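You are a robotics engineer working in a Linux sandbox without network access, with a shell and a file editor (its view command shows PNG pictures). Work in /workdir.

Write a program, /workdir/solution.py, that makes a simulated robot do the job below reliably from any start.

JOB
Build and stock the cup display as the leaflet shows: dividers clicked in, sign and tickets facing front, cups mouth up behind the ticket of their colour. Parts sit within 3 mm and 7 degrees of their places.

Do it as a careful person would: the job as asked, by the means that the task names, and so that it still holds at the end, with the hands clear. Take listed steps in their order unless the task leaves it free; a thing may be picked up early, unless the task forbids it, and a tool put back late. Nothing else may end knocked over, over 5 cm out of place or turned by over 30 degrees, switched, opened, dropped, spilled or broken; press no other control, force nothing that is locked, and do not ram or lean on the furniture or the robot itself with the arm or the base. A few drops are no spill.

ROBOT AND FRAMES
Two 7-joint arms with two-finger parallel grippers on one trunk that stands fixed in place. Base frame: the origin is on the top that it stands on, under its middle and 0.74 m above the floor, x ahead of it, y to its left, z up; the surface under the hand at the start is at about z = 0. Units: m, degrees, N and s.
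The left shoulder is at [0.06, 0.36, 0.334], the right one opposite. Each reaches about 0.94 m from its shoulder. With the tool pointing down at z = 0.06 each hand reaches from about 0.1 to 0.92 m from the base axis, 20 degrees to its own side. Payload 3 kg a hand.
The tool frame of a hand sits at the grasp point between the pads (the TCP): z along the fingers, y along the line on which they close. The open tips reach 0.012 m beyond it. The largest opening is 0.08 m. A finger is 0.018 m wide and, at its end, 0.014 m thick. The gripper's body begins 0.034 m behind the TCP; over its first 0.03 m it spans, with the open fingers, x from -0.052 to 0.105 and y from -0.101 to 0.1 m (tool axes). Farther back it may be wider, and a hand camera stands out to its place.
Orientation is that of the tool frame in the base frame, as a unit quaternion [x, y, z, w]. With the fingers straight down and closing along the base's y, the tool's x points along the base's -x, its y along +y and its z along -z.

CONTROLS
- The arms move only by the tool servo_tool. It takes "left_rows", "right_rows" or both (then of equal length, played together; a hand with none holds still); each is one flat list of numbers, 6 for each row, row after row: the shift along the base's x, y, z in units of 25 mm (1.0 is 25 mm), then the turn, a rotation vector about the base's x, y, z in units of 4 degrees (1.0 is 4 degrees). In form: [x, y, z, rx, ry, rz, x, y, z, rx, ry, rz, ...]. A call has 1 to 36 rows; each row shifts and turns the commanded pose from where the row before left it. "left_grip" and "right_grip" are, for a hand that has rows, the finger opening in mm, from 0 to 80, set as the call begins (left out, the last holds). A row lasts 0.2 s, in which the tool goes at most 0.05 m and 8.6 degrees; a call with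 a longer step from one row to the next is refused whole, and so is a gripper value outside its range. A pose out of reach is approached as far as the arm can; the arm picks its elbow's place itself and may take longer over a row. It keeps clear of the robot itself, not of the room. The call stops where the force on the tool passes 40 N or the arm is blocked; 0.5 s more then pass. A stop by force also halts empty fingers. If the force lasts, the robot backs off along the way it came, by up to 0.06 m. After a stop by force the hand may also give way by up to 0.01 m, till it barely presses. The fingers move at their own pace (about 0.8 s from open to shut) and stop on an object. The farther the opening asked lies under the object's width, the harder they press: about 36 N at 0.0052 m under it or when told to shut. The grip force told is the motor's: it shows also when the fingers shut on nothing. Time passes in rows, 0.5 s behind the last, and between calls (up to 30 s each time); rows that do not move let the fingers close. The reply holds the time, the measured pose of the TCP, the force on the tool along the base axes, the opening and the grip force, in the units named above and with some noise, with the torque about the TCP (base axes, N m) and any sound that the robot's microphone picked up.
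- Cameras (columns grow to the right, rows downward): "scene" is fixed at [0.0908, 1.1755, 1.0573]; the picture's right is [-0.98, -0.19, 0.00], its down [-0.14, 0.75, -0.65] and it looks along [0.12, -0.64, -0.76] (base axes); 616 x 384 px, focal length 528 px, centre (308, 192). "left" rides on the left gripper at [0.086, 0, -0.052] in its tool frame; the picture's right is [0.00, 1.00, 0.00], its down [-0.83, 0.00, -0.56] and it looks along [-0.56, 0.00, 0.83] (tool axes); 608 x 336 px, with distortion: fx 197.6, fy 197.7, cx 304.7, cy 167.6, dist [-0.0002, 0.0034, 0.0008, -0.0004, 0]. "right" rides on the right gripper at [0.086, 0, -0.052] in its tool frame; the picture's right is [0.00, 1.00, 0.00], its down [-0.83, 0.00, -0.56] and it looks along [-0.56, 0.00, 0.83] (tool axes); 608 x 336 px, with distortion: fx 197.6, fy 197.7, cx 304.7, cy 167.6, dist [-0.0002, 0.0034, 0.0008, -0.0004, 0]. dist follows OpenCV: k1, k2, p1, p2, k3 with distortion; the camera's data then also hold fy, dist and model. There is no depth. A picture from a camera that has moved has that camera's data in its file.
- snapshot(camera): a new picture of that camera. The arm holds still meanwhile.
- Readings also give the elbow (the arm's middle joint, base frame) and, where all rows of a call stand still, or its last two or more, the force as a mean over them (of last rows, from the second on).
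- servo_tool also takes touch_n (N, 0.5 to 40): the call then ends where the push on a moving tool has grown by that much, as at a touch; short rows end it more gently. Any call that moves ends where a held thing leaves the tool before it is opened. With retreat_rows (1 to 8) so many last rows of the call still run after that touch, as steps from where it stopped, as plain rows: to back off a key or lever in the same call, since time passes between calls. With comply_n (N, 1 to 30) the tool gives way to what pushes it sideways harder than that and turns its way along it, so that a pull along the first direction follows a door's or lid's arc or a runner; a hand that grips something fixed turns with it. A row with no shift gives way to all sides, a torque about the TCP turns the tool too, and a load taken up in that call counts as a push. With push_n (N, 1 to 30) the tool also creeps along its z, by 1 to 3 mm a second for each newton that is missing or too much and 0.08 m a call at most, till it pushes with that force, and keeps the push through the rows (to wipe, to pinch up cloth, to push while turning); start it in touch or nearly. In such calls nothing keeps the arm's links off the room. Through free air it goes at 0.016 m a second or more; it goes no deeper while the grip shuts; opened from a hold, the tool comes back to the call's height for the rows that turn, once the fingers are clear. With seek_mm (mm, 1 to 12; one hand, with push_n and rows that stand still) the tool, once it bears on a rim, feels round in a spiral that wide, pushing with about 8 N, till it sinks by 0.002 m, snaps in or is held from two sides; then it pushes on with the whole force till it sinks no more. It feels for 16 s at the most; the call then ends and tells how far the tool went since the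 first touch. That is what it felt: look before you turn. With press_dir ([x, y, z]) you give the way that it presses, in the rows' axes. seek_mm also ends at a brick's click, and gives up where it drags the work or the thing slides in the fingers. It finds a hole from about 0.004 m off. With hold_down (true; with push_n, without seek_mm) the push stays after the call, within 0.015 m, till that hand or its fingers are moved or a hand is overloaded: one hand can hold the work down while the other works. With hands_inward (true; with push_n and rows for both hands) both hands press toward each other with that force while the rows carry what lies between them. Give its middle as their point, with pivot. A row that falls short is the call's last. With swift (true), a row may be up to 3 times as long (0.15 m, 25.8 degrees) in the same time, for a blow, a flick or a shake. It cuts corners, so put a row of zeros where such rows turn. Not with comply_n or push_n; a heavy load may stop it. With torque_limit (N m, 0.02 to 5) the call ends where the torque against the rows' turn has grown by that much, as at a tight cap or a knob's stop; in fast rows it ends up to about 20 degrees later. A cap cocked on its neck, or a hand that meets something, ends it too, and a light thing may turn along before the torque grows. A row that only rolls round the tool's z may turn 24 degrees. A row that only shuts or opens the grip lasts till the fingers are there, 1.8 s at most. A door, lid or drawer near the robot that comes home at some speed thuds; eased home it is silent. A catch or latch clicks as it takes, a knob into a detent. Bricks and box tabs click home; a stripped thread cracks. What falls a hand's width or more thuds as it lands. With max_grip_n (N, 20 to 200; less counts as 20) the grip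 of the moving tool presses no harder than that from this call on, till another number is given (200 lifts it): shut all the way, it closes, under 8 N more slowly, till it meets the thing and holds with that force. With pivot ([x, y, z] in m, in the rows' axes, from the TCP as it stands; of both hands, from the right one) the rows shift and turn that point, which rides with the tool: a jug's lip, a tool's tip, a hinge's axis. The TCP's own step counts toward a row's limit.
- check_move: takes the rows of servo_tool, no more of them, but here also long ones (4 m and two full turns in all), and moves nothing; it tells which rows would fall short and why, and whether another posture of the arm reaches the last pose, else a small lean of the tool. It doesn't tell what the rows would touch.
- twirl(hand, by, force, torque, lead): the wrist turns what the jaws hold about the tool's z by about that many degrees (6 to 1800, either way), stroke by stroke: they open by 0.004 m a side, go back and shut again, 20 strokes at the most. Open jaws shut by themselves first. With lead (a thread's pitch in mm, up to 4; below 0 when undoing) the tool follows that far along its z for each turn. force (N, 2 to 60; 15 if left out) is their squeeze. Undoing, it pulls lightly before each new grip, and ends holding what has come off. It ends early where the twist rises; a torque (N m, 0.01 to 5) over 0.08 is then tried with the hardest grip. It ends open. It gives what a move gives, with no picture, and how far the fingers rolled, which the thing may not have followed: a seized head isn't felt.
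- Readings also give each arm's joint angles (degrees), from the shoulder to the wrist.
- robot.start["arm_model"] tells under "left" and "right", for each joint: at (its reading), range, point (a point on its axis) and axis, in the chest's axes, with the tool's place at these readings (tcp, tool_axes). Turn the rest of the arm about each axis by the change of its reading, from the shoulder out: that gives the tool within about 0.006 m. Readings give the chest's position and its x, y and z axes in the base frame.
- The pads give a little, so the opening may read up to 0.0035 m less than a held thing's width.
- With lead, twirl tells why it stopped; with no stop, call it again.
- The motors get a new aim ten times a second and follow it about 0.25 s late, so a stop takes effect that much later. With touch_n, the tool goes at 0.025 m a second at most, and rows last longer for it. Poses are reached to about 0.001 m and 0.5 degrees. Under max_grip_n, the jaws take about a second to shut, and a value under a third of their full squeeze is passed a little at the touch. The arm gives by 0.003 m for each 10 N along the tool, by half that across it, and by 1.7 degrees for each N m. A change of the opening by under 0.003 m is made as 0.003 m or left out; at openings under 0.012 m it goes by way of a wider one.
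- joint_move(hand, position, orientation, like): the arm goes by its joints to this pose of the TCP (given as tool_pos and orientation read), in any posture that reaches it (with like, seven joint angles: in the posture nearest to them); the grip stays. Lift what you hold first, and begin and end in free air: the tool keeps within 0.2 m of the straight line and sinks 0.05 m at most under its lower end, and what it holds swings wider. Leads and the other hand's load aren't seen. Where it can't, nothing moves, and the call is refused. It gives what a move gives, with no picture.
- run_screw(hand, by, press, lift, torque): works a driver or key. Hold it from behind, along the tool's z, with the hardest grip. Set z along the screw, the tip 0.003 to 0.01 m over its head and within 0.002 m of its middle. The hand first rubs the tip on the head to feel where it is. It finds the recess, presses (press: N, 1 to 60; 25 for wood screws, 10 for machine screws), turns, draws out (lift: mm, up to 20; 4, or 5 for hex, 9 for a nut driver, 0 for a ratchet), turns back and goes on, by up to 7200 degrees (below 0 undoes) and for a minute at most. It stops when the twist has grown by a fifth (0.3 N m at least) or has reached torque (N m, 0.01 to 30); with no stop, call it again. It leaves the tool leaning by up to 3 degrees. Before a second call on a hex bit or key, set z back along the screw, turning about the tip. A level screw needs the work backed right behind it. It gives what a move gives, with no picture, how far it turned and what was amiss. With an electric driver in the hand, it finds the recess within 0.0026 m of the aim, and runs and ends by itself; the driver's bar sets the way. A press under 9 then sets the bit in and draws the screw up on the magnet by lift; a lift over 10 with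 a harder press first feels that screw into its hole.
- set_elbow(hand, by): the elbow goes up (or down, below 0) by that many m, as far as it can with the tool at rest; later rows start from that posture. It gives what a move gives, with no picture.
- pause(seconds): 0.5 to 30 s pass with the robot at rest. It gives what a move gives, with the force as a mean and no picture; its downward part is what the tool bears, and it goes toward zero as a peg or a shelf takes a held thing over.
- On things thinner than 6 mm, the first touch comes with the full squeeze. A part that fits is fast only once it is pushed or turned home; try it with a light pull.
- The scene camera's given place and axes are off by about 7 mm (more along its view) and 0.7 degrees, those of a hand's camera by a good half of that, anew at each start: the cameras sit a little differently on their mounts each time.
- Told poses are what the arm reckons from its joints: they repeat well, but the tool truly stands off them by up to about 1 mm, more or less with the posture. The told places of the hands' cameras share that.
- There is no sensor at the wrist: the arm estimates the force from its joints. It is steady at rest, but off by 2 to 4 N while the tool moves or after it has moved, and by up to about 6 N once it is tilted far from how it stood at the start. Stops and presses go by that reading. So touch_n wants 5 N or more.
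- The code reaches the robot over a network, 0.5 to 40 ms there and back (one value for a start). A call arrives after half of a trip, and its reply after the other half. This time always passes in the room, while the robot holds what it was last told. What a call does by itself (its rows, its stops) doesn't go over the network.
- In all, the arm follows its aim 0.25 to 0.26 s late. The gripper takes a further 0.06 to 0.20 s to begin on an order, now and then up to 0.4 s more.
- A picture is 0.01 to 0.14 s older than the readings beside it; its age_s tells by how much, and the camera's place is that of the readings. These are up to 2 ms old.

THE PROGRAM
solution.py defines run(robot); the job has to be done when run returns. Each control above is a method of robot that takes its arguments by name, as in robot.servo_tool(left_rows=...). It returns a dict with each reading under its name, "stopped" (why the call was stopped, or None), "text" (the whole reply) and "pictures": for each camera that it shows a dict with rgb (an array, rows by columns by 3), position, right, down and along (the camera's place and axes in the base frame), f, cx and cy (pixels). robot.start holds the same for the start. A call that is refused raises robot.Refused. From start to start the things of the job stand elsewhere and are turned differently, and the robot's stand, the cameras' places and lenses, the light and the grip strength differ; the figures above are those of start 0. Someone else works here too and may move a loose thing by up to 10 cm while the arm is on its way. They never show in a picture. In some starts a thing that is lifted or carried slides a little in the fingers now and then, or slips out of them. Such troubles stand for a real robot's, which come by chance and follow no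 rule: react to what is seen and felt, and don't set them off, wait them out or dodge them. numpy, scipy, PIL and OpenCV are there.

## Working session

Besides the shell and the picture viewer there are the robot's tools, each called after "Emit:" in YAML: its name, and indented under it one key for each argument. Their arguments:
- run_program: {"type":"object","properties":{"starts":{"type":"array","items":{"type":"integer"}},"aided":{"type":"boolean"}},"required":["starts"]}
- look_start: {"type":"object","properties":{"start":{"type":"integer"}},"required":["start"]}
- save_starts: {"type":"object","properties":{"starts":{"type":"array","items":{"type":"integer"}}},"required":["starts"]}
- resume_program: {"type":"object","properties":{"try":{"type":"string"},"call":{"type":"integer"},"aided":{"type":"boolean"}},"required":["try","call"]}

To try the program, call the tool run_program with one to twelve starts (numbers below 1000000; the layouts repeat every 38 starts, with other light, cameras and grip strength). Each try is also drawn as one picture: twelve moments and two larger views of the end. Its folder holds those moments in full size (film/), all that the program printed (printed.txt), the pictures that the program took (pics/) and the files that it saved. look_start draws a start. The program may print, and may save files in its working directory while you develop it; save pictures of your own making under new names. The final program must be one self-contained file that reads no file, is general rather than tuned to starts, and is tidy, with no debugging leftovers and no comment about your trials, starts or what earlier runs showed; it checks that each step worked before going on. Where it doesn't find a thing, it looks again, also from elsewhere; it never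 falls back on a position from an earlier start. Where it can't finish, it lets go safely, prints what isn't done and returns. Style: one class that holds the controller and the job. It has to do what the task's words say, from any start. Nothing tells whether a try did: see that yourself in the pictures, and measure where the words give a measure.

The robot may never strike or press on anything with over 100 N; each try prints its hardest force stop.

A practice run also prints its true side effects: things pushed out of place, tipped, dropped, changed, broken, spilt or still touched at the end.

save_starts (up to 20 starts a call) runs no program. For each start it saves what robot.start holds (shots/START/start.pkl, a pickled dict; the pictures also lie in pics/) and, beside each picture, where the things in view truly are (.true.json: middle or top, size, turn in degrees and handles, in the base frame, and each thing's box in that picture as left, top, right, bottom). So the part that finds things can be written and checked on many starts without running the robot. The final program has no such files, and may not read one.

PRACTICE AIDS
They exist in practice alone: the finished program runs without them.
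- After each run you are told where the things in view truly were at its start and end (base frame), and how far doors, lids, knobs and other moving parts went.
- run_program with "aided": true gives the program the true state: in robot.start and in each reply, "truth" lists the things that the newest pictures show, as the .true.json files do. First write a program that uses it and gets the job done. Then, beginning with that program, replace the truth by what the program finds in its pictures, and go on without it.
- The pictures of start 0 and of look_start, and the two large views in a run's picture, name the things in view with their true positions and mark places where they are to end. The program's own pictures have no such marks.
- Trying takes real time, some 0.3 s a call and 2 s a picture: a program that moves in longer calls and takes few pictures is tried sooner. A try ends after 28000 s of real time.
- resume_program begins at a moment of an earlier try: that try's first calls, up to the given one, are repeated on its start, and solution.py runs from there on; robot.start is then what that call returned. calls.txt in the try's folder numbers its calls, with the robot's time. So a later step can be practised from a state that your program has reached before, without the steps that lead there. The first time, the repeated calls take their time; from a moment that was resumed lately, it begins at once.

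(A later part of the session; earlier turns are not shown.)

```bash
cd /workdir && for d in runs/064_start*; do echo "== $d"; awk '/\] sign /{f=1} f' $d/log.txt | cut -c1-130 | head -9; done | head -90
```

```text
== runs/064_start132
[874s 1415r] sign  [502.  466.7] l w4 lean0 at[-70,0,60] op20 to [383.  329.8] side-1 c1.5
  seen sign [0.1,1.3,0.0] y-0 t2 share 0.89
    feel True [4.3 1.1 1. ] [(0.0, 5)]
    feel False [-4.4 -0.2  4.3] []
    along False [ 1.1 -0.6  4.8]
    feel True [ 1.8  1.3 11.7] [(0.1, 5)]
  placed sign [0.2,2.0,0.0] y0 t1 fit [-0.2  1.4 -0. ] share 0.05 True 
REVIEW [('s', '[0.2,2.0,0.0] y0 t1')] open 0 seen 16
SAY The display is built and stocked.
== runs/064_start133
[938s 1499r] sign  [443.2 426.2] l w4 lean0 at[-70,0,60] op20 to [383.1 130. ] side-1 c1.0
  seen sign [-0.1,1.3,0.0] y-0 t2 share 0.96
    feel True [ 4.6 -0.2  1.1] [(0.1, 7)]
    feel False [-3.5  0.4  4.8] []
    along False [ 1.  -0.2  5. ]
    feel True [ 1.5  1.8 11.3] [(0.0, 7)]
  placed sign [-1.0,3.1,0.0] y0 t3 fit [-0.3  3.3 -0. ] share 0.12 False BAD
[994s 1569r] sign  [379.9 129.7] r w4 lean0 at[70,0,60] op20 to [383.1 130. ] side1 c0.7
  seen sign [0.2,0.4,0.1] y0 t3 share 0.73
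== runs/064_start134
[883s 1430r] sign  [449.  555.9] l w4 lean0 at[-70,0,60] op20 to [382.9 330.2] side-1 c1.6
  seen sign [0.2,1.3,0.0] y-0 t2 share 0.97
    feel True [4.1 0.4 0.9] [(0.0, 7)]
    feel False [-2.7  0.3  4. ] []
    along True [3.3 0.1 4.3]
    feel True [ 3.4  2.  11. ] [(0.1, 6)]
  placed sign [-0.2,1.9,0.0] y-0 t2 fit [-1.   1.9 -0. ] share 0.08 True 
REVIEW [] open 0 seen 16
SAY The display is built and stocked.
== runs/064_start135
[918s 1426r] sign  [430.9 539.7] l w4 lean0 at[-70,0,60] op20 to [382.3 230.6] side-1 c1.5
  seen sign [-0.0,0.0,-0.0] y-0 t2 share 0.98
    feel False [ 4.5 -0.7  0.6] []
    feel False [-3.2  0.1  5.2] []
    along False [ 0.7 -0.1  5.2]
    feel True [ 1.4  2.  11.7] [(1.2, 2), (0.0, 6)]
  placed sign [-0.6,1.3,0.0] y-0 t1 fit [-0.1  1.7 -0. ] share 0.05 True 
REVIEW [] open 0 seen 16
SAY The display is built and stocked.
== runs/064_start136
[843s 1372r] sign  [438.5 634.6] l w4 lean0 at[-70,0,60] op20 to [382.7 330.3] side-1 c1.5
  seen sign [-0.5,1.0,0.0] y0 t2 share 0.97
    feel True [4.5 0.3 1.2] [(-0.1, 7)]
    feel False [-4.1  0.   4.3] []
    along True [ 3.4 -0.6  3.6]
    feel True [ 2.9  1.1 10.7] [(0.0, 5)]
  placed sign [-0.3,1.7,0.0] y-0 t1 fit [-0.2  1.3 -0. ] share 0.05 True 
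REVIEW [] open 0 seen 16
SAY The display is built and stocked.
== runs/064_start137
[1090s 1633r] sign  [470.7 508.1] l w4 lean0 at[-70,0,60] op20 to [383.1 329.9] side-1 c1.5
  seen sign [-0.2,1.1,0.0] y0 t2 share 0.93
    feel False [ 4.4 -0.4  1.6] []
    feel True [-3.5 -0.6  1.5] [(0.1, 5)]
    feel False [-4.2  2.6  4.3] []
    along False [1.5 2.6 4.8]
    feel True [ 1.5  3.7 13.1] [(0.2, 6)]
  placed sign [-1.9,3.1,0.0] y-1 t1 fit [-1.7  2.1 -0. ] share 0.11 False BAD
[1146s 1713r] sign  [381.  328.3] r w4 lean0 at[-70,0,60] op20 to [383.1 329.9] side-1 c0.8
== runs/064_start139
[1275s 1895r] sign  [414.  741.8] l w4 lean0 at[70,0,60] op20 to [382.5 430. ] side1 c1.2
  seen sign [0.2,0.6,0.0] y-0 t2 share 0.81
  ! l [408.6 810.3 220.4] e [0. 0. 0.] [0. 0. 0.] F [ 0 -2  0] w 0.0 stopped in row 2 (left hand): the held thing left the tool; t
SAY Setback: a sign slipped out of the left hand.
  RECOVER 1291s Setback: a sign slipped out of the left hand. stopped in row 2 (left hand): the held thing left the tool; the comm
      far sign 3 [415. 740.] []
    truth sign None [336. 763.  12.] (-87.0, 98) off 1000 now 1000
    missing ['sign']
SAY Setback: no way to bring a sign to its place.
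== runs/064_start141
[900s 1425r] sign  [397.1 223.3] r w4 lean0 at[70,0,60] op20 to [383.2 -69.5] side1 c0.6
  seen sign [-0.5,1.7,0.1] y0 t2 share 0.83
    feel True [5.1 0.2 1.4] [(0.2, 5)]
    feel False [-4.3  0.3  4.1] []
    along True [ 3.  -0.1  4.2]
    feel True [ 2.2  2.5 11.3] [(0.1, 4)]
  placed sign [-0.5,2.2,0.0] y-0 t2 fit [ 0.4  2.2 -0. ] share 0.06 True 
REVIEW [('c', '[-0.2,-2.5,0.0] y0 t0'), ('s', '[-0.5,2.2,0.0] y-0 t2')] open 0 seen 16
SAY The display is built and stocked.
== runs/064_start146
[928s 1456r] sign  [455.7 492. ] l w4 lean0 at[-70,0,60] op20 to [383.1 230.2] side-1 c1.2
  seen sign [-0.6,0.6,0.0] y0 t2 share 0.95
    feel True [4.4 0.  1. ] [(0.0, 5)]
    feel False [-4.3  0.8  4.2] []
    along False [1.2 0.9 4.6]
    feel True [ 2.   1.6 11.4] [(0.0, 6)]
  placed sign [-1.2,5.1,0.0] y-0 t3 fit [-1.3  4.9 -0.2] share 0.11 False BAD
[981s 1524r] sign  [378.2 228.9] r w4 lean0 at[70,0,60] op20 to [383.1 230.2] side1 c0.9
  seen sign [-0.3,0.8,0.2] y0 t3 share 0.72
```

```bash
cd /workdir && cat runs/065_start116/printed.txt | tail -20; cat runs/065_start116/meta.json | head -c 1500; ls runs/065_start116/pics | tail -20; cat hv.py | head -40
```

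```text
[{"h": "left", "opening": 0.08, "pose": [[-0.0007559629578152839, 0.9766280575857555, 0.21493502659241023, 0.41034495719709735], [0.9999920003919807, 0.0015825130509123282, -0.0036735275265578882, 0.10006925880631849], [-0.003927807537430714, 0.21493053014571334, -0.9766214412653611, 0.3709060739023788], [0.0, 0.0, 0.0, 1.0]], "tool": [[-0.928561500486476, -0.0007559629578150671, -0.3711778122871979, 0.4709], [0.0007559629578150671, 0.9999920003919807, -0.003927807537430666, 0.0998], [0.3711778122871979, -0.003927807537430666, -0.9285535008784569, 0.2907], [0.0, 0.0, 0.0, 1.0]], "tag": "survey", "load": null, "things": [], "truth": [["stop", null, [[0.10452846326765347, -0.9945218953682734, 0.0, 0.179], [0.9945218953682734, 0.10452846326765347, 0.0, 0.136], [0.0, 0.0, 1.0, 0.03], [0.0, 0.0, 0.0, 1.0]], [-96.0, 0]], ["ticket", "red", [[0.10452846326765347, -0.9945218953682734, 0.0, 0.124], [0.9945218953682734, 0.10452846326765347, 0.0, 0.073], [0.0, 0.0, 1.0, 0.023], [0.0, 0.0, 0.0, 1.0]], [-96.0, 0]], ["cup", "red", [[1.0, 0.0, 0.0, 0.336], [0.0, 1.0, 0.0, 0.057], [0.0, 0.0, 1.0, 0.03], [0.0, 0.0, 0.0, 1.0]], [-87.0, 0]], ["cup", "red", [[1.0, 0.0, 0.0, 0.562], [0.0, 1.0, 0.0, 0.087], [0.0, 0.0, 1.0, 0.03], [0.0, 0.0, 0.0, 1.0]], [-109.0, 0]], ["stop", null, [[0.10452846326765347, -0.9945218953682734, 0.0, 0.172], [0.9945218953682734, 0.10452846326765347, 0.0, 0.068], [0.0, 0.0, 1.0, 0.03], [0.0, 0.0, 0.0, 1.0]], [-96.0, 0]], ["ticket", "yellow", [[0.10452846326765347, -0.994332_left.json
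332_left.png
337_left.json
337_left.png
342_left.json
342_left.png
367_left.json
367_left.png
371_left.json
371_left.png
376_left.json
376_left.png
382_right.json
382_right.png
409_left.json
409_left.png
413_left.json
413_left.png
418_left.json
418_left.png
from sight import *
import json
def entries(run,tag=None):
    M=json.load(open(f'/workdir/runs/{run}/meta.json')); P=list(pictures(run))
    P=P[-len(M):] if len(P)>len(M) and all(m['h']==h for m,(h,_) in zip(M,P[-len(M):])) else P
    out=[]
    for m,(h,d) in zip(M,P):
        if tag and m['tag'] not in tag: continue
        assert h==m['h']
        tool=np.array(m['tool']) if 'tool' in m else told(d)@inverse(CAMERA); mount=inverse(tool)@np.array(m['pose'])
        v=view_of(h,d,tool,mount,m['opening'],hand_spheres(m['opening'])); v.rgb=d['rgb']; v.name=d['name']; v.m=m; v.d=d; v.mount=mount
        v.truth=[thing(k,np.array(p),c) for k,c,p,r in m['truth']]
        v.things=[thing(k,np.array(p),c) for k,c,p,r in m['things']]
        for t,r in zip(v.things,m['things']): t.place=r[3]
        out.append(v)
    return out
```

View /workdir/runs/065_start116/film.png

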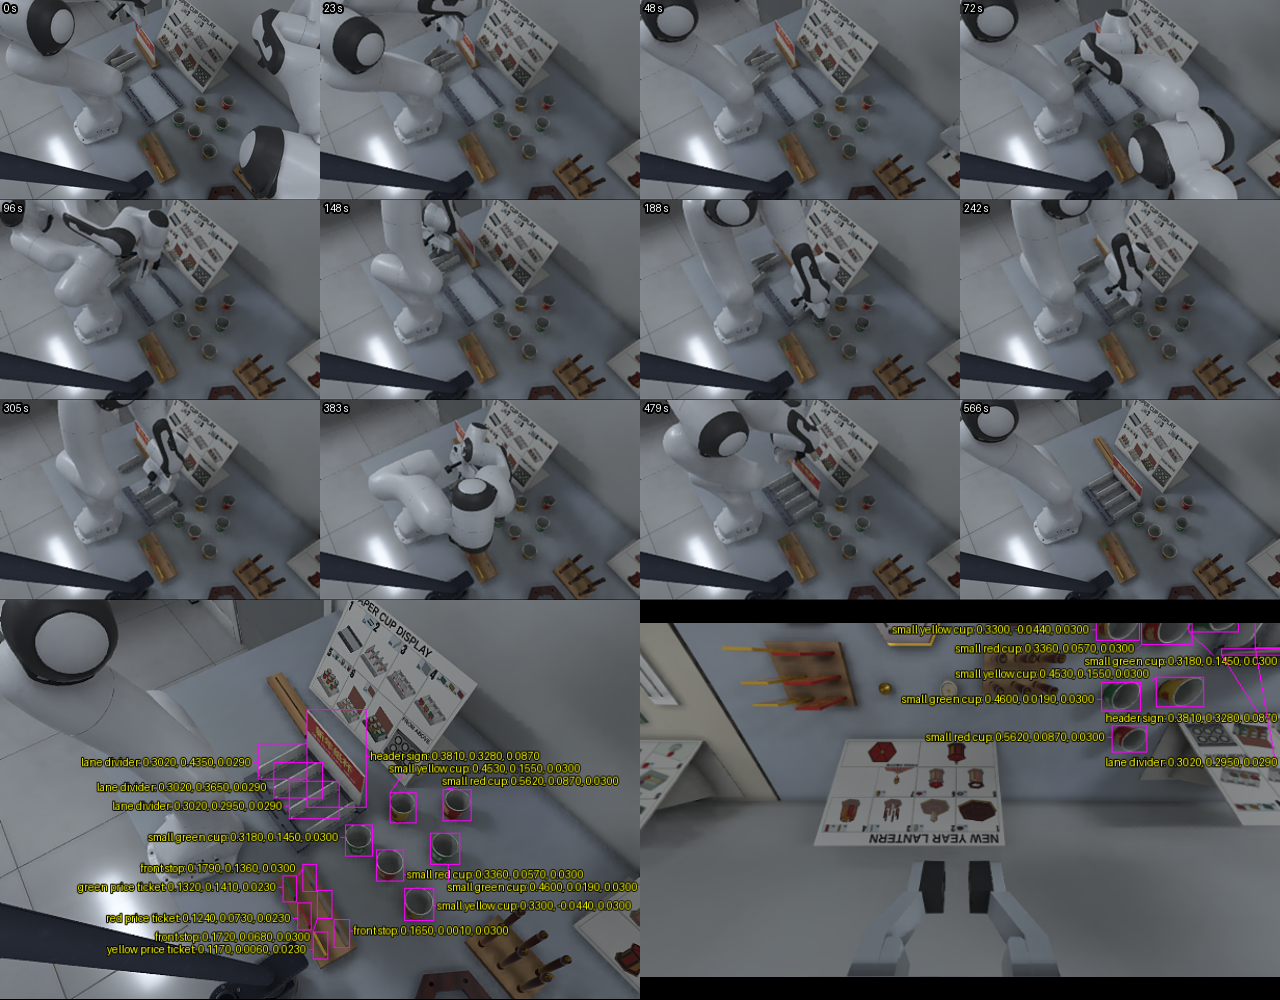

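```bash
cd /workdir && for s in 139 153 164 141 132 114; do echo "=== $s"; awk '/STATE at/{f=1} f' runs/065_start$s/log.txt | grep -v "TRAY\|missing \[\]" | cut -c1-150 | head -34; done
```

```text
=== 139
STATE at 456.9
[457s 849r] sign  [414.7 741.8] l w4 lean0 at[70,0,60] op20 to [382.7 430.2] side1 c1.1
  seen sign [-0.1,1.1,0.0] y-0 t2 share 0.74
   SLIP [425.  738.2 151. ]
SAY Setback: a sign slipped out of the left hand.
  RECOVER 475s Setback: a sign slipped out of the left hand.  [('l', array([418.4, 808.1, 210.7]), np.float64(14.0))]
      close sign 3 [346. 736.] [([346, 736, 13], 98, 0.91)]
    noted [345.7 736.2  12.6] up [-0.99 -0.05 -0.14] face [ 0.14  0.01 -0.99]
    truth sign None [346. 737.  12.] (-87.0, 98) off 1000 now 1.0
STATE at 498.7
[499s 904r] SWEEP sign [345.7 736.2  12.6] [-0.99 -0.05 -0.14] left [-69.3 -40.    0. ]
    feel True left 6.4 [(0.1, 4)]
  ! l [260.5 694.7  19.9] e [0. 0. 0.] [0. 0. 0.] F [0 0 1] w 0.0  
  RECOVER 525s Setback: a sign slipped out of the left hand.  [('l', array([260.3, 694.1, 100. ]), np.float64(0.0))]
      close sign 3 [283. 701.] [([283, 702, 2], 89, 0.95)]
    noted [282.7 701.5   2. ] up [-0.91 -0.42  0.  ] face [-0. -0. -1.]
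    truth sign None [283. 702.   2.] (-65.0, 90) off 72.2 now 0.6
STATE at 553.1
[553s 962r] sign  [282.7 701.5] l w4 lean0 at[70,0,60] op20 to [382.7 430.2] side1 c2.2
  seen sign [0.4,0.0,0.5] y0 t90 share 0.77
    feel True left 4.3 [(0.3, 4)]
    T before grip [288. 705.   2.] (-67.0, 90) tool [305.5 712.  118.8] 80.1
    T grip False expect [362.2 661.1  66.7] [288. 705.   2.] (-67.0, 90) tool [305.5 712.  118.6] 79.8
    T before grip [288. 705.   2.] (-67.0, 90) tool [305.5 712.  118.6] 79.8
    T grip False expect [362.2 661.1  66.5] [288. 705.   2.] (-67.0, 90) tool [305.4 712.  118.4] 79.8
SAY Setback: the left hand did not get the sign up.
SAY Not done: stop, stop, stop, red ticket, yellow ticket, green ticket, red cup, yellow cup, green cup, red cup, yellow cup, green cup, sign.
end 607.0 1017 placed 4
=== 153
STATE at 397.9
[398s 792r] divider  [285.3 567.4] l w46 lean96 at[0,-10,-1] op60 -> w4 lean36 at[-40,0,21] op78 to [302.  510.3] side0 c4.6
  seen divider [-1.1,0.0,-0.2] y0 t96 share 0.86
    feel True left 4.1 [(0.1, 7)]
    T before grip [429. 627.  80.] (-78.0, 2) tool [286.6 567.1  13.7] 59.8
    T grip False expect [286.6 567.1   3.1] [429. 627.  80.] (-78.0, 2) tool [286.6 567.1  13.6] 59.5
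SAY Setback: the left hand missed a divider.
  RECOVER 449s Setback: the left hand missed a divider.  [('l', array([286.4, 566.8,  83.7]), np.float64(59.5))]
      close divider 3 [275. 652.] [([275, 653, 4], 96, 0.79)]
    truth divider None [275. 652.   4.] (105.0, 96) off 85.2 now 0.6
STATE at 484.1
[484s 917r] divider  [275.1 652.6] l w46 lean96 at[0,-10,-1] op60 -> w4 lean36 at[-40,0,21] op78 to [302.  510.3] side0 c3.1
  seen divider [-0.5,0.0,-0.1] y0 t96 share 0.87
    feel True left 4.5 [(0.1, 7)]
    T before grip [429. 627.  80.] (-78.0, 2) tool [275.9 651.9  13.6] 59.5
    T grip True expect [276.  651.9   3.1] [429. 627.  80.] (-78.0, 2) tool [276.  651.9  13.6] 45.2
    T before grip [429. 627.  80.] (-78.0, 2) tool [372.5 220.3 202.6] 79.9
    T grip True expect [379.3 250.4 169.8] [429. 627.  80.] (-78.0, 2) tool [372.6 220.9 203.4] 3.7
    feel True left 9.5 [(0.0, 6)]
  placed divider [0.7,-0.0,3.0] y-0 t3 fit [0. 0. 0.] share 0.87 True BAD
[573s 1014r] divider  [302.  510.3] l w4 lean36 at[25,0,14] op20 to [302.  435.3] side1 c2.2
  seen divider [1.5,0.4,3.0] y0 t3 share 0.40
    feel True [ 9.4 -0.1  1.7] [(0.2, 10)]
    feel False [-3.7 -0.   4.9] []
    along False [ 0.9 -0.2  5.1]
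    feel True [ 0.5 -0.3 12. ] [(2.1, 3), (0.5, 8)]
    feel True left 5.9 [(0.3, 7)]
    press 67.3 [-2  1 17] ['heard: snap']
  placed divider [-0.0,-0.3,0.0] y-0 t0 fit [0. 0. 0.] share 0.40 True 
STATE at 639.1
[639s 1085r] sign  [430.7 627. ] l w4 lean0 at[-70,0,60] op20 to [383.1 330.3] side-1 c1.5
  seen sign [0.8,2.4,0.1] y-0 t2 share 0.96
   SLIP [423.6 621.2 157.2]
SAY Setback: a sign slipped out of the left hand.
=== 164
STATE at 412.8
[413s 768r] sign  [426.3 320.1] r w4 lean0 at[-70,0,60] op20 to [383.   30.1] side-1 c0.8
  seen sign [0.7,0.8,0.0] y-0 t2 share 0.95
   SLIP [431.  328.1 153.8]
SAY Setback: a sign slipped out of the right hand.
  RECOVER 433s Setback: a sign slipped out of the right hand.  [('r', array([415.6, 260. , 214.2]), np.float64(14.6))]
      close sign 3 [353. 342.] [([353, 342, 12], 97, 0.92)]
    noted [352.8 342.2  11.7] up [-0.97  0.19 -0.13] face [ 0.13 -0.02 -0.99]
    truth sign None [353. 343.  12.] (-101.0, 98) off 1000 now 0.9
STATE at 459.5
[460s 821r] SWEEP sign [352.8 342.2  11.7] [-0.97  0.19 -0.13] right [-50.   0.   0.]
    feel True left 5.9 [(0.0, 3)]
  ! r [288.9 346.7  15.7] e [0. 0. 0.] [0. 0. 0.] F [-1 -1  7] w 0.0  
  RECOVER 486s Setback: a sign slipped out of the right hand.  [('r', array([288.7, 344.2,  88.8]), np.float64(0.0))]
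      close sign 3 [311. 342.] [([311, 342, 2], 89, 0.96)]
    noted [310.8 342.2   2. ] up [-0.98  0.19  0.  ] face [-0.  0. -1.]
    truth sign None [312. 343.   2.] (-101.0, 90) off 42.0 now 1.4
STATE at 514.7
[515s 886r] SWEEP sign [310.8 342.2   2. ] [-0.98  0.19  0.  ] right [-25.  -43.3   0. ]
    feel True left 3.8 [(0.0, 2)]
  ! r [287.4 302.2  16.1] e [0. 0. 0.] [0. 0. 0.] F [0 2 8] w 0.0  
  RECOVER 543s Setback: a sign slipped out of the right hand.  [('r', array([285.6, 298.8,  89.4]), np.float64(0.0))]
      close sign 3 [287. 300.] [([287, 300, 2], 89, 0.96)]
    noted [286.9 300.4   2. ] up [-0.98  0.19  0.  ] face [-0.  0. -1.]
    truth sign None [288. 301.   2.] (-101.0, 90) off 47.1 now 1.2
STATE at 570.4
SAY Not done: stop, stop, stop, red ticket, yellow ticket, green ticket, red cup, yellow cup, green cup, red cup, yellow cup, green cup, sign.
end 576.1 953 placed 4
=== 141
STATE at 374.3
[374s 714r] sign  [397.  223.2] r w4 lean0 at[70,0,60] op20 to [383.2 -69.4] side1 c0.8
  seen sign [-0.4,1.6,0.1] y0 t2 share 0.93
   SLIP [406.7 225.5 141.2]
SAY Setback: a sign slipped out of the right hand.
  RECOVER 398s Setback: a sign slipped out of the right hand.  [('r', array([405.4, 295.4, 201.4]), np.float64(13.7))]
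      close sign 3 [329. 229.] [([328, 229, 13], 98, 0.92)]
    noted [328.5 228.9  12.8] up [-0.99  0.   -0.14] face [ 0.14 -0.   -0.99]
    truth sign None [328. 229.  13.] (-90.0, 98) off 1000 now 0.5
STATE at 425.8
[426s 781r] SWEEP sign [328.5 228.9  12.8] [-0.99  0.   -0.14] right [-69.3 -40.    0. ]
    feel True left 6.3 [(0.1, 3)]
  ! r [244.4 190.4  24.9] e [0. 0. 0.] [0. 0. 0.] F [ 2 -4  7] w 0.0  
  RECOVER 456s Setback: a sign slipped out of the right hand.  [('r', array([242.8, 189.4, 100.3]), np.float64(0.0))]
      close sign 3 [258. 189.] [([258, 190, 11], 93, 0.92)]
    noted [257.8 189.8  10.9] up [-0.88 -0.48 -0.06] face [ 0.07 -0.01 -1.  ]
    truth sign None [258. 190.  11.] (-62.0, 94) off 80.5 now 0.3
STATE at 480.7
SAY Setback: no way to bring a sign to its place.
SAY Not done: stop, stop, stop, red ticket, yellow ticket, green ticket, red cup, yellow cup, green cup, red cup, yellow cup, green cup, sign.
end 488.3 843 placed 4
=== 132
STATE at 363.0
[363s 694r] sign  [502.3 467. ] r w4 lean36 at[-70,0,60] op20 to [383.1 330.1] side-1 c2.0
  seen sign [-0.3,1.9,0.1] y-0 t2 share 0.87
   SLIP [498.8 464.2 148.8]
SAY Setback: a sign slipped out of the right hand.
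  RECOVER 388s Setback: a sign slipped out of the right hand.  [('r', array([492.6, 394.6, 208.9]), np.float64(14.3))]
      far sign 3 [499. 464.] [([431, 469, 36], 76, 0.9)]
      close sign 3 [431. 469.] [([430, 469, 36], 76, 0.91)]
    noted [430.1 468.9  35.9] up [-0.97 -0.01  0.23] face [-0.23  0.01 -0.97]
    truth sign None [431. 469.  36.] (-90.0, 76) off 1000 now 0.9
STATE at 431.8
[432s 783r] SWEEP sign [430.1 468.9  35.9] [-0.97 -0.01  0.23] left [-80.  138.6   0. ]
    feel True left 8.4 [(0.1, 6)]
  ! l [372.8 605.9  19.6] e [0. 0. 0.] [0. 0. 0.] F [ 3  0 -1] w 0.0  
  RECOVER 460s Setback: a sign slipped out of the right hand.  [('l', array([372.7, 606. , 100.3]), np.float64(0.0))]
      close sign 3 [368. 566.] [([369, 567, 4], 89, 0.91)]
    noted [368.6 566.6   4.4] up [-0.97 -0.24  0.  ] face [ 0.01 -0.03 -1.  ]
    truth sign None [369. 566.   5.] (-76.0, 90) off 118.8 now 1.0
STATE at 484.6
[485s 840r] sign  [368.6 566.6] l w4 lean0 at[-70,0,60] op20 to [383.1 330.1] side-1 c2.7
  seen sign [-2.1,-0.6,-0.4] y0 t90 share 0.95
    feel True left 2.3 [(0.3, 5)]
    T before grip [376. 568.   5.] (-76.0, 90) tool [390.5 577.4 119.5] 79.6
    T grip False expect [403.4 650.9  65.3] [376. 568.   5.] (-76.0, 90) tool [390.5 577.3 119.3] 80.0
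    T before grip [376. 568.   5.] (-76.0, 90) tool [390.5 577.3 119.3] 80.0
    T grip False expect [403.4 650.7  65.1] [376. 568.   5.] (-76.0, 90) tool [390.5 577.1 119.1] 79.8
SAY Setback: the left hand did not get the sign up.
SAY Not done: stop, stop, stop, red ticket, yellow ticket, green ticket, red cup, yellow cup, green cup, red cup, yellow cup, green cup, sign.
end 531.7 888 placed 4
=== 114
STATE at 375.0
[375s 740r] sign  [448.5 523.5] l w4 lean0 at[-70,0,60] op20 to [383.1 330. ] side-1 c2.4
  seen sign [0.2,0.7,0.0] y-0 t2 share 0.97
   SLIP [454.7 514.7 149.6]
SAY Setback: a sign slipped out of the left hand.
  RECOVER 399s Setback: a sign slipped out of the left hand.  [('l', array([458. , 444.7, 209.5]), np.float64(13.9))]
      far sign 3 [455. 515.] [([402, 508, 37], 75, 0.92)]
      close sign 3 [402. 508.] [([402, 508, 36], 75, 0.91)]
    noted [401.6 507.6  36.4] up [-0.93 -0.27  0.25] face [-0.24 -0.07 -0.97]
    truth sign None [402. 508.  38.] (-74.0, 75) off 1000 now 1.7
STATE at 440.6
SAY Setback: no way to bring a sign to its place.
  RECOVER 441s Setback: no way to bring a sign to its place.  [('l', array([486.7, 507. , 272.1]), np.float64(79.9))]
      far sign 3 [402. 508.] [([402, 507, 37], 75, 0.91)]
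      close sign 3 [402. 507.] [([402, 507, 37], 75, 0.91)]
    noted [401.5 507.3  36.8] up [-0.93 -0.27  0.25] face [-0.24 -0.07 -0.97]
STATE at 484.6
SAY Setback: no way to bring a sign to its place.
SAY Not done: stop, stop, stop, red ticket, yellow ticket, green ticket, red cup, yellow cup, green cup, red cup, yellow cup, green cup, sign.
end 492.9 886 placed 4
```

```bash
cd /workdir && cat sg2.py; cat plan2.py | head -40; cat src/e_motion.py
```

```text
from plan2 import *
def why(s,sg):
    solids=np.array(s.solids(without=[sg])); out=[]
    for hold,hand in itertools.product([h for h in grasps_from_above('sign') if h.pose[2,2]<-.999 and h.cost<.3],HANDS):
        leave=s.way_to_leave(hand,sg,hold,s.places[-1]); st=raising(sg.pose,hold); sp=hand_spheres(.08)
        g=[int(solid_gaps(apply(t,sp[:,:3]),sp[:,3],solids).min()*1e3) for t in st]
        r=[int(solid_gaps(apply(t,sp[:,:3]),sp[:,3],ROBOT_SOLIDS).min()*1e3) for t in st]
        ik=''.join('x' if s.posture_for(hand,[t],BODY_SPHERES,solids,-.01,RAISED) else '.' for t in st)
        way=s.approach(hand,sg,[(t,.08) for t in (shift(z=.08)@st[-1],*st[::-1])],-1.5*MM)
        print('  ',hand[0],hdesc(hold),'cam',hold.pose[0,0].round(),'leave',bool(leave),g,min(r),ik,bool(way))
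if __name__=='__main__':
  for k,d in ((25,1),(3,1),(27,1),(25,-1),(27,-1)):
    s=scene(k); sg=next(t for t in s.things if t.kind=='sign'); s.things=[t for t in s.things if t.kind not in('divider','cup')]
    foot=planar(*sg.pose[:2,3],yaw_of(sg.pose)); sg.pose=foot@shift(0,d*.103,.002)@turn('x',-90*d); print(k,d,mm(sg.pose[:3,3])); why(s,sg)
"plan2.py <layouts> [-v] [kind]: plans from the surveyed things of earlier runs"
import sys,json,time,glob,re; sys.path.insert(0,'/workdir')
from solution import *
import solution as S, mock
def surveyed(k):
    for f in sorted(glob.glob('/workdir/runs/0[3-9]*/meta.json'))[::-1]:
        if int(re.search(r'start(\d+)',f).group(1))%38==k:
            for m in json.load(open(f)):
                if isinstance(m,dict) and len(m.get('things',[]))>=20 and not any(t[3] for t in m['things']): return m['things']
def scene(k):
    s=CupDisplay(mock.Mock(S,k)); s.things=[thing(a,np.array(p),c) for a,c,p,_ in surveyed(k)]
    s.tray=s.things[0]; s.rack=next(t for t in s.things if t.kind=='rack')
    for t in s.things:
        if t.kind in('stop','ticket'): t.stand=s.rack
    s.fixtures=[TABLE,*WALLS,solid(shift(.615,s.tray.pose[1,3]+.1,.133)@turn('y',35.6)@shift(.05),(.06,.22,.17))]
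    s.places=places_in(s.tray.pose); s.park('left'); s.park('right'); return s
def plan_next(s,kind):
    p=next(filter(None,s.plans(kind)),None)
    if not p or not p.hold: raise RuntimeError
    return p
def play(s,kind,verbose=False):
    o=[]
    while any(t.kind==kind and not t.place for t in s.things) and len(o)<14:
        d=kind in('stop','ticket') and s.plan_drag(s.rack)
        if d: o.append('DRAG'); s.move_stand(s.rack,frame(d.step)@s.rack.pose)
        try: p=plan_next(s,kind)
        except RuntimeError as e: o.append('FAIL'); s.things=[t for t in s.things if t.kind!=kind or t.place]; break
        if verbose: print(desc(p))
        p.item.pose=p.leave.end; p.item.stand=None
        if any(p.place is q for q in s.places): p.place.item=p.item; p.item.place=p.place; o.append(('H' if p.meeting else '')+('e' if p.leave.hold.drop else '')+'%.1f'%p.cost)
        else: o.append('Hstand' if p.meeting else 'stand' if upright(p.item) else 'lay')
    return kind[0]+':'+','.join(o)
if __name__=='__main__':
    for k in [int(a) for a in sys.argv[1:] if a.isdigit()]:
        s=scene(k); t0=time.time(); only=[a for a in sys.argv if a in SIZE] or KIT
        print(k,'y%.2f'%s.tray.pose[1,3],*[play(s,kind,'-v' in sys.argv) for kind in only],'t',round(time.time()-t0),flush=True)

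class CupDisplay:
    """The controller and the job."""

    def __init__(self, robot):
        self.robot = robot
        self.now = robot.start
        self.aim = {hand: self.tool(hand) for hand in HANDS}
        self.load = dict.fromkeys(HANDS)
        self.mounts = dict.fromkeys(HANDS, CAMERA)
        self.tray = self.rack = self.at_work = None
        self.things, self.lost, self.leads, self.places, self.shunned, self.known = [], [], [], [], [], {}
        self.snapped = self.just_looked = self.fumbled = False
        self.last_goal, self.berth = None, 0.0
        self.fixtures = [TABLE, *WALLS, *NOT_YET_SEEN]
        self.random = np.random.default_rng(0)

    # ------------------------------------------------------------ readings

    def tool(self, hand):
        return frame(self.now[f"{hand}_tool_pos"], Rotation.from_quat(self.now[f"{hand}_orientation"]).as_matrix())

    def joints(self, hand):
        return np.radians(READING_SIGN * np.array(self.now[f"{hand}_joint angles"]) + READING_ZERO)

    def opening(self, hand):
        return self.now[f"{hand}_width"]

    # ------------------------------------------------------------ short straight moves

    def servo(self, hand, *poses, pace=0.03, rest=0, opening=None, **options):
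        """Leads the tool through the poses at `pace` metres a row. False if it was stopped on the way."""
        rows, last = [], self.aim[hand]
        for pose in poses:
            move, spin = step_between(last, pose)
            count = int(np.ceil(max(norm(move) / pace, norm(spin) / min(8, 400 * pace), 1)))
            rows += [np.r_[move / 0.025, spin / 4] / count] * count
            last = pose
        rows += [np.zeros(6)] * rest
        if opening is not None:
            options[f"{hand}_grip"] = float(np.clip(opening / MM, 0, 80))
        for first in range(0, len(rows), 36):
            options[f"{hand}_rows"] = np.concatenate(rows[first:first + 36]).tolist()
            self.now = self.robot.servo_tool(**options)
            self.snapped |= any(line.startswith("heard") and "snap" in line for line in self.now["text"].splitlines())
            if self.now["stopped"] or "out of reach" in self.now["text"]:
                self.berth = min(self.berth + 2 * MM * ("robot's body" in self.now["text"]), 8 * MM)
                self.aim[hand] = self.tool(hand)
                return False
        self.aim[hand] = self.tool(hand) if "push_n" in options else last
        return True

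    def set_opening(self, hand, opening, **options):
        """Moves the fingers and waits for them. A small change, which they would leave out, goes by way of a wider one."""
        if 0 < opening < 0.07 and 0.5 * MM < abs(self.opening(hand) - opening) < 3.5 * MM and not self.load[hand]:
            self.set_opening(hand, opening + 8 * MM)
        self.servo(hand, rest=1, opening=opening, **options)
        for _ in range(4):
            before = self.opening(hand)
            if opening > 0 and abs(before - opening) < 1.5 * MM:
                return
            self.servo(hand, rest=1)
            if abs(self.opening(hand) - before) < 0.3 * MM:
                return

    # ------------------------------------------------------------ keeping clear

    def solids(self, without=()):
        held = [load.item for load in self.load.values() if load]
        standing = [item for item in self.things if not any(item is other for other in (*without, *held))]
        stray_sign = [post(*spot, 0, 0.17, 0.125) for kind, spot in self.leads if kind == "sign"]
        return self.fixtures + stray_sign + [row for item in standing for row in solids_of(item)]

    def on_tool(self, hand):
        load = self.load[hand]
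        spheres = hand_spheres(self.opening(hand))
        return np.vstack([spheres, held_spheres(load.item.kind, load.hold, load.pose)]) if load else spheres

    def slack(self, hand, joints, on_tool, solids, margin, other_joints=None):
        """How much more room each posture has than it needs."""
        centres, radii = arm_spheres(hand, joints, on_tool)
        other = OTHER[hand]
        others, other_radii = arm_spheres(
            other, self.joints(other) if other_joints is None else other_joints, self.on_tool(other))
        low, high = centres.min((0, 1)) - 0.16, centres.max((0, 1)) + 0.16
        near = ((others[0] > low) & (others[0] < high)).all(1)
        shoulder, forearm, riding = slice(0, 10), slice(22, 28), slice(len(LINK_SPHERES), None)
        margins = np.r_[np.full(len(LINK_SPHERES), ARM_MARGIN), np.full(len(on_tool), margin)]
        free, sizes = centres[:, 10:], radii[10:]
        return np.min([
            (solid_gaps(free, sizes, solids) - margins[10:]).min(1),
            solid_gaps(free, sizes, ROBOT_SOLIDS).min(1) - self.berth,
            sphere_gaps(centres, radii, others[0, near], other_radii[near]) - ARM_MARGIN,
            sphere_gaps(centres[:, 22:], radii[22:], centres[:, shoulder], radii[shoulder]) - ARM_MARGIN,
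            sphere_gaps(centres[:, riding], radii[riding], centres[:, forearm], radii[forearm]) - ARM_MARGIN], 0)

    def posture_for(self, hand, poses, on_tool, solids, margin, other_joints=None):
        """The easiest posture at the last pose from which the tool can go straight along the poses."""
        joints = postures(hand, poses[0])
        joints = joints[(limit_gap(joints) > 0.05) & (joints[:, 3] < -0.7)]
        cost = (0.25 * joints[:, 2] ** 2 + 0.15 * joints[:, 4] ** 2 + 2 * np.exp(-limit_gap(joints) / 0.15)
                + 0.15 * np.abs(joints - self.joints(hand)) @ JOINT_LEVER)
        order = np.argsort(cost)
        for batch in (order[:8:2], order[8::max(1, len(order) // 24)]):
            kept, price = joints[batch], cost[batch]
            for index, pose in enumerate(poses):
                if len(kept) and index:
                    kept, arrived = follow(hand, kept, pose)
                    good = arrived & (limit_gap(kept) > 0.04) & (kept[:, 3] < -0.65)
                    kept, price = kept[good], price[good]
                if len(kept):
                    slack = self.slack(hand, kept, on_tool, solids, margin, other_joints)
                    kept, price = kept[slack > 0], (price + 0.3 * np.exp(-np.abs(slack) / 0.005))[slack > 0]
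            if len(kept):
                return SimpleNamespace(joints=kept[price.argmin()], cost=price.min())
        return None

    # ------------------------------------------------------------ long moves

    def route(self, hand, goal, direct=False):
        """Postures that lead to the goal through free air. A direct one is sought with the tool near the straight line."""
        start, on_tool, solids = self.joints(hand), self.on_tool(hand), self.solids() + [LOW_THINGS]
        ends = np.array([start, goal])
        tight = np.minimum(self.slack(hand, ends, on_tool, solids, TRAVEL_MARGIN), 0) - 2 * MM

        def length(a, b):
            return np.abs(a - b) @ JOINT_LEVER

        def roomy(joints):
            needed = np.minimum((tight + 0.05 * length(joints[:, None], ends)).min(1), 0)
            return self.slack(hand, joints, on_tool, solids, TRAVEL_MARGIN) >= needed

        def advance(origin, target):
            """The last free posture on the straight way to the target."""
            way = np.linspace(origin, target, int(length(origin, target) / 0.03) + 2)
            for first in range(1, len(way), 16):
                free = roomy(way[first:first + 16])
                if not free.all():
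                    return way[max(first + free.argmin() - 2, 0)]
            return target

        def grow(tree, target):
            """Extends a tree of ways toward the target and returns the new way."""
            nearest = tree[length(np.array([way[-1] for way in tree]), target).argmin()]
            end = advance(nearest[-1], target)
            if length(end, nearest[-1]) < 1e-6:
                return nearest
            middle = (nearest[-1] + end) / 2
            tree += [nearest + [middle], nearest + [middle, end]]
            return tree[-1]

        def straightened(way):
            last = next(k for k in range(len(way) - 1, 0, -1) if k == 1 or advance(way[0], way[k]) is way[k]
                        and not (direct and detour(hand, [way[0], way[k]]) > detour(hand, way[:k + 1])))
            return [way[last]] + (straightened(way[last:]) if last < len(way) - 1 else [])

        trees = [[start]], [[goal]]
        for attempt in range(1 if direct else 0, 500):
            side = attempt % 2
            if attempt == 0:
                target = start
            elif direct and attempt < 40:
                share = self.random.uniform(0.2, 0.8)
                target = start + share * (goal - start) + self.random.normal(0, 0.1 + attempt / 100, 7)
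                via = shift(self.random.uniform(0, 0.1), 0, self.random.uniform(0, 0.1))
                via[:3, 3] += (1 - share, share) @ link_frames(hand, ends)[1][:, -1]
                target = follow(hand, target, frame(via[:3, 3], tool_pose(hand, target)[:3, :3]), 8)[0][0]
            elif attempt < 7:
                rise = shift(0.02 * ((attempt - 1) // 2), 0, 0.07 * ((attempt + 1) // 2))
                target = follow(hand, ends[side], rise @ tool_pose(hand, ends[side]), 6)[0][0]
            else:
                blend = self.random.dirichlet((0.5, 0.5, 0.5)) @ [start, goal, RAISED]
                target = blend + self.random.normal(0, min(0.2 + attempt / 150, 0.9), 7)
            way = grow(trees[side], np.clip(target, JOINT_LOW + 0.04, JOINT_HIGH - 0.04) if attempt else start)
            back = grow(trees[1 - side], way[-1])
            if length(way[-1], back[-1]) < 1e-6:
                whole = way + back[-2::-1]
                return straightened(whole[::-1] if side else whole)
        raise RuntimeError(f"no free way for the {hand} arm")

    def short_route(self, hand, goal):
        """Of several routes, the one that keeps a load nearest to the straight line, and so low over the bench."""
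        start, routes = self.joints(hand), [self.route(hand, goal)]
        with contextlib.suppress(RuntimeError):
            while self.load[hand] and len(routes) < 12 and detour(hand, [start, *routes[-1]]) > 0.1 + 0.01 * len(routes):
                routes.append(self.route(hand, goal, len(routes)))
        return min(routes, key=lambda way: detour(hand, [start, *way]))

    def joint_step(self, hand, start, goal):
        """One straight move in the joints, cut in two where it would swing wide or is refused."""
        pose = tool_pose(hand, goal)
        track = tool_track(hand, [start, goal])
        if (norm(track - np.linspace(track[0], track[-1], len(track))).max() < 0.12
                and track[:, 2].min() > min(track[0, 2], track[-1, 2]) - 0.03):
            with contextlib.suppress(self.robot.Refused):
                self.now = self.robot.joint_move(
                    hand=hand, position=pose[:3, 3].tolist(),
                    orientation=Rotation.from_matrix(pose[:3, :3]).as_quat().tolist(),
                    like=((np.degrees(goal) - READING_ZERO) * READING_SIGN).tolist())
                return self.check_arrival(hand, pose)
        if np.abs(goal - start).max() < 0.15:
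            self.servo(hand, pose)
            return self.check_arrival(hand, pose)
        self.joint_step(hand, start, (start + goal) / 2)
        self.joint_step(hand, (start + goal) / 2, goal)

    def check_arrival(self, hand, pose):
        arrived = not self.now["stopped"] and norm(self.tool(hand)[:3, 3] - pose[:3, 3]) < 4 * MM
        self.aim[hand] = pose if arrived else self.tool(hand)
        if not arrived:
            self.check_load(hand)
            raise RuntimeError(f"the {hand} arm was stopped on its way")

    def travel(self, hand, goal):
        self.last_goal = hand, tool_pose(hand, goal)
        if np.abs(goal - self.joints(hand)).max() > 0.02:
            for joints in self.short_route(hand, goal):
                self.joint_step(hand, self.joints(hand), joints)

    def park(self, hand):
        if np.abs(RAISED - self.joints(hand)).max() > 0.1:
            self.travel(hand, RAISED)

    def go_to(self, hand, pose):
        """Takes the tool to a pose in free air. False if no posture reaches it."""
        on_tool = self.on_tool(hand) if self.load[hand] else hand_spheres(0.08)
        found = self.posture_for(hand, [pose], on_tool, self.solids() + [LOW_THINGS], TRAVEL_MARGIN, RAISED)
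        if found:
            self.park(OTHER[hand])
            try:
                self.travel(hand, found.joints)
            except RuntimeError:
                return False
        return bool(found)
```

```bash
cd /workdir && grep -n "def freedom_of" -A22 src/d_sight.py; grep -n "def guise_of" -A16 src/d_sight.py; grep -n "def lying_guises" -A8 src/d_sight.py; grep -n "sign" src/d_sight.py; cat probe.py | head -70; awk '/STATE at 639/{f=1} f' runs/065_start153/log.txt | cut -c1-150 | head -30
```

```text
293:def freedom_of(guise, pose):
294-    """The nudges that a thing at rest allows: an upright cup need not turn, and the sign may lean in its holder."""
295-    if guise == "cup":
296-        return sliding(pose)[:, :2]
297-    return np.c_[sliding(pose), (0, 0, 0, 8, 0, 0)] if guise == "sign" else sliding(pose)
298-
299-
300-def fitted(views, edges, pose, freedom=None, reaches=(3, 2, 1.5), leeway=5 * MM):
301-    """The pose near the given one at which the edges fit the views best."""
302-    freedom = sliding(pose) if freedom is None else freedom
303-    total = np.zeros(freedom.shape[1])
304-    for reach in reaches:
305-        matches = [found for view in views if (found := match(view, edges, pose, reach * MM))]
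306-        if matches:
307-            errors, rows, _ = (np.concatenate(part) for part in zip(*(misfit(found, pose) for found in matches)))
308-            weights = np.concatenate([found.weight for found in matches])
309-            change = robust_step(rows @ freedom, errors, weights, np.full(len(total), leeway ** -2), total, 0.8)
310-            pose, total = nudged(pose, freedom @ change), total + change
311-    return pose
312-
313-
314-def support(views, edges, pose):
315-    """The share of the edges in sight that the views bear out, and how much evidence that is. Near views count most."""
124:def guise_of(item):
125-    """The name under which `looks` knows a thing as it is now."""
126-    if not upright(item):
127-        return " ".join(filter(None, ("lying", item.colour, item.kind)))
128-    return f"{item.colour} ticket" if item.kind == "ticket" else item.kind
129-
130-
131-def lying_guises(name):
132-    return {"sign": ["lying sign", "lying blank sign"], "cup": [f"lying {colour} cup" for colour in LANES]}.get(name, [f"lying {name}"])
133-
134-
135-def block(half, bottom, top):
136-    return [(-half, bottom), (half, bottom), (half, top), (-half, top)]
137-
138-
139-@functools.cache
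140-def looks(guise):
131:def lying_guises(name):
132-    return {"sign": ["lying sign", "lying blank sign"], "cup": [f"lying {colour} cup" for colour in LANES]}.get(name, [f"lying {name}"])
133-
134-
135-def block(half, bottom, top):
136-    return [(-half, bottom), (half, bottom), (half, top), (-half, top)]
137-
138-
139-@functools.cache
132:    return {"sign": ["lying sign", "lying blank sign"], "cup": [f"lying {colour} cup" for colour in LANES]}.get(name, [f"lying {name}"])
149:        slots.append(rectangle(SLOT_ROW["sign"] / MM, 0, 18.3, 2, 110.2))
168:    if guise.endswith("sign"):
172:        if guise == "sign":
223:            rising = unit(turned[:, 6:8]) @ (1, 1j) * np.sign(layer[:, TINT] @ layer[0, TINT])
247:    normals *= np.sign(dot(normals, inward[seen]))[:, None]
294:    """The nudges that a thing at rest allows: an upright cup need not turn, and the sign may lean in its holder."""
297:    return np.c_[sliding(pose), (0, 0, 0, 8, 0, 0)] if guise == "sign" else sliding(pose)
404:        tilts = [turn(axis, sign * angle) for angle in USUAL_TILTS[kind] for axis in axes for sign in (1, -1)]
438:        return np.sign(0.45 - norm(hues_at(views, apply(pose, label), pose[:3, 1]))).sum()
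SEEN={}; LIMIT=2500
_look=CupDisplay.look
def look(s,h):
    class R:
        def __getattr__(_,n): return getattr(robot,n)
        def snapshot(_,camera):
            r=robot.snapshot(camera=camera); LAST['keys']=list(r); s.truth=truth_things(truth_of(r))
            for t in truth_of(r): SEEN[(t['name'],tuple(t['centre']))]=t
            return r
    robot,s.robot=s.robot,R()
    try: v=_look(s,h)
    finally: s.robot=robot
    META.append(dict(h=h,opening=v.opening,pose=v.pose.tolist(),tool=v.tool.tolist(),tag=getattr(s,'tag',''),load=s.load[h] and (s.load[h].item.kind,s.load[h].item.colour,s.load[h].pose.tolist()),
                     things=[(t.kind,t.colour,t.pose.tolist(),bool(t.place)) for t in s.things],truth=[(t.kind,t.colour,t.pose.tolist(),t.raw) for t in s.truth]))
    return v
META=[]; LAST={}
def print(*a):
    LAST['said']=a[0]; log('SAY',*a)
def dump():
    import json; json.dump(META,open('meta.json','w'))
def nearest(seen,item,pos):
    c=[t for t in seen if t.kind==item.kind and t.colour==item.colour]
    return min(c,key=lambda t:norm(t.pose[:3,3]-pos),default=None)
def err(seen,item,P=None):
    P=item.pose if P is None else P; t=nearest(seen,item,P[:3,3])
    if not t or norm(t.pose[:3,3]-P[:3,3])>.03: return None,'?'
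    d=P[:3,:3].T@(t.pose[:3,3]-P[:3,3]); return norm(d),f"{mm(d).tolist()} y{(yaw_of(t.pose)-yaw_of(P)+90)%180-90 if item.kind!='cup' else 0:.0f} t{t.raw[1]}".replace(', ',',')
def wrap(name,after,before=None):
    old=getattr(CupDisplay,name)
    def f(s,*a,**k):
        s.tag=name; b=before and before(s,*a); r=old(s,*a,**k); s.result,s.before=r,b; after(s,*a); return r
    setattr(CupDisplay,name,f)
_support=support
def support(*a):
    LAST['share']=r=_support(*a); return r
def after_survey(s):
    T=truth_things(SEEN.values()); E=[err(T,t) for t in s.things if t.kind in KIT]
    log('SURVEY tray',mm(s.tray.pose[:2,3]),'%.2f'%yaw_of(s.tray.pose),'missing',s.missing(),'maxerr',mm(max([e for e,_ in E if e is not None] or [0])),'unmatched',sum(e is None for e,_ in E),'fixtures',len(s.fixtures),'lying',sum(t.kind=='divider' and not upright(t) for t in s.things),f"{s.now['time_s']:.0f}s {_time.time()-T0:.0f}r")
def after_again(s,h,item): log('  seen',item.kind,err(s.truth,item)[1],'share %.2f'%LAST['share'][0])
def after_placed(s,h,item):
    if item.kind in('divider','stop'): s.look(h)
    e,t=err(s.truth,item,s.before); log('  placed',item.kind,t,'fit',mm((inverse(s.before)@item.pose)[:3,3]),'share %.2f'%LAST['share'][0],s.result,'BAD' if e and e>.0027 else ''); dump()
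CupDisplay.look=look
wrap('survey',after_survey); wrap('look_again',after_again); wrap('check_placed',after_placed,lambda s,h,item:item.pose)
_rec=CupDisplay.recover
def recover(s):
    log(f"  RECOVER {s.now['time_s']:.0f}s",LAST.get('said'),(s.now['stopped'] or '')[:90],[(h[0],mm(s.tool(h)[:3,3]),mm(s.opening(h))) for h in HANDS if s.tool(h)[2,3]<.4]); s.tag='recover'; SEEN.clear(); old=list(s.things)
    try: _rec(s)
    finally: dump()
    for t in truth_things(SEEN.values()):
        e=min((norm(o.pose[:3,3]-t.pose[:3,3]) for o in old if o.kind==t.kind),default=1)
        if e>.004: log('    truth',t.kind,t.colour,mm(t.pose[:3,3]),t.raw,'off',mm(e),'now',mm(min((norm(o.pose[:3,3]-t.pose[:3,3]) for o in s.things if o.kind==t.kind),default=1)))
    log('    missing',s.missing())
CupDisplay.recover=recover
def after_review(s,*a):
    T=truth_things(SEEN.values()); log('REVIEW',[(p.kind[0],err(T,p.item,p.pose)[1]) for p in s.places if p.item and (err(T,p.item,p.pose)[0] or 0)>.002],'open',len(s.open_places('cup')),'seen',sum(err(T,p.item,p.pose)[0] is not None for p in s.places if p.item)); dump()
wrap("review_cups",after_review,lambda s,*a:SEEN.clear())
_feel=CupDisplay.feel
def feel(s,h,goal):
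    c,s.ctx=getattr(s,'ctx',None),None; s.quiet=[]
    try: r=_feel(s,h,goal)
    finally: q,s.quiet,s.ctx=s.quiet,None,c
    if c:
        end,side=c; L=s.load[h]; log('    feel',r,mm(slot_offsets(L.item.kind,side,inverse(end)@s.tool(h)@L.pose)),q)
    else: log('    feel',r,'left',mm(s.tool(h)[2,3]-goal[2,3]),q)
    return r
CupDisplay.feel=feel
_servo=CupDisplay.servo
def servo(s,h,*poses,**k):
    z=s.tool(h)[2,3]; sn=s.snapped; r=_servo(s,h,*poses,**k); heard=[e for e in extra(s) if 'heard' in e]
STATE at 639.1
[639s 1085r] sign  [430.7 627. ] l w4 lean0 at[-70,0,60] op20 to [383.1 330.3] side-1 c1.5
  seen sign [0.8,2.4,0.1] y-0 t2 share 0.96
   SLIP [423.6 621.2 157.2]
SAY Setback: a sign slipped out of the left hand.
  RECOVER 659s Setback: a sign slipped out of the left hand.  [('l', array([435.6, 552.3, 217.3]), np.float64(13.6))]
      close sign 3 [345. 600.] [([344, 600, 11], 96, 0.91)]
    noted [343.9 600.1  11.3] up [-0.97 -0.22 -0.12] face [ 0.11  0.03 -0.99]
    truth sign None [344. 600.  11.] (-77.0, 97) off 1000 now 0.3
    missing []
STATE at 684.1
[684s 1130r] SWEEP sign [343.9 600.1  11.3] [-0.97 -0.22 -0.12] left [-50.   0.   0.]
    feel True left 6.0 [(0.1, 7)]
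  ! l [283.3 595.9  16.6] e [0. 0. 0.] [0. 0. 0.] F [0 0 8] w 0.0  
  RECOVER 707s Setback: a sign slipped out of the left hand.  [('l', array([282.1, 595.7,  94.5]), np.float64(0.0))]
      close sign 3 [315. 600.] [([314, 600, 2], 89, 0.96)]
    noted [314.5 600.5   2. ] up [-0.98 -0.2   0.  ] face [-0. -0. -1.]
    truth sign None [315. 600.   2.] (-78.0, 90) off 30.4 now 0.7
    missing []
STATE at 731.9
[732s 1177r] sign  [314.5 600.5] l w4 lean0 at[-70,0,60] op20 to [383.1 330.3] side-1 c3.0
  seen sign [0.7,-0.0,-0.1] y0 t90 share 0.63
    feel True left 4.0 [(0.3, 9)]
    T before grip [320. 602.   2.] (-78.0, 90) tool [339.2 604.2 118.5] 79.9
    T grip False expect [354.5 678.7  66.3] [320. 602.   2.] (-78.0, 90) tool [339.3 604.2 118.4] 79.9
    T before grip [320. 602.   2.] (-78.0, 90) tool [339.3 604.2 118.4] 79.9
    T grip False expect [354.5 678.7  66.3] [320. 602.   2.] (-78.0, 90) tool [339.3 604.2 118.4] 79.6
SAY Setback: the left hand did not get the sign up.
SAY Not done: stop, stop, stop, red ticket, yellow ticket, green ticket, red cup, yellow cup, green cup, red cup, yellow cup, green cup, sign.
end 778.5 1223 placed 4
```

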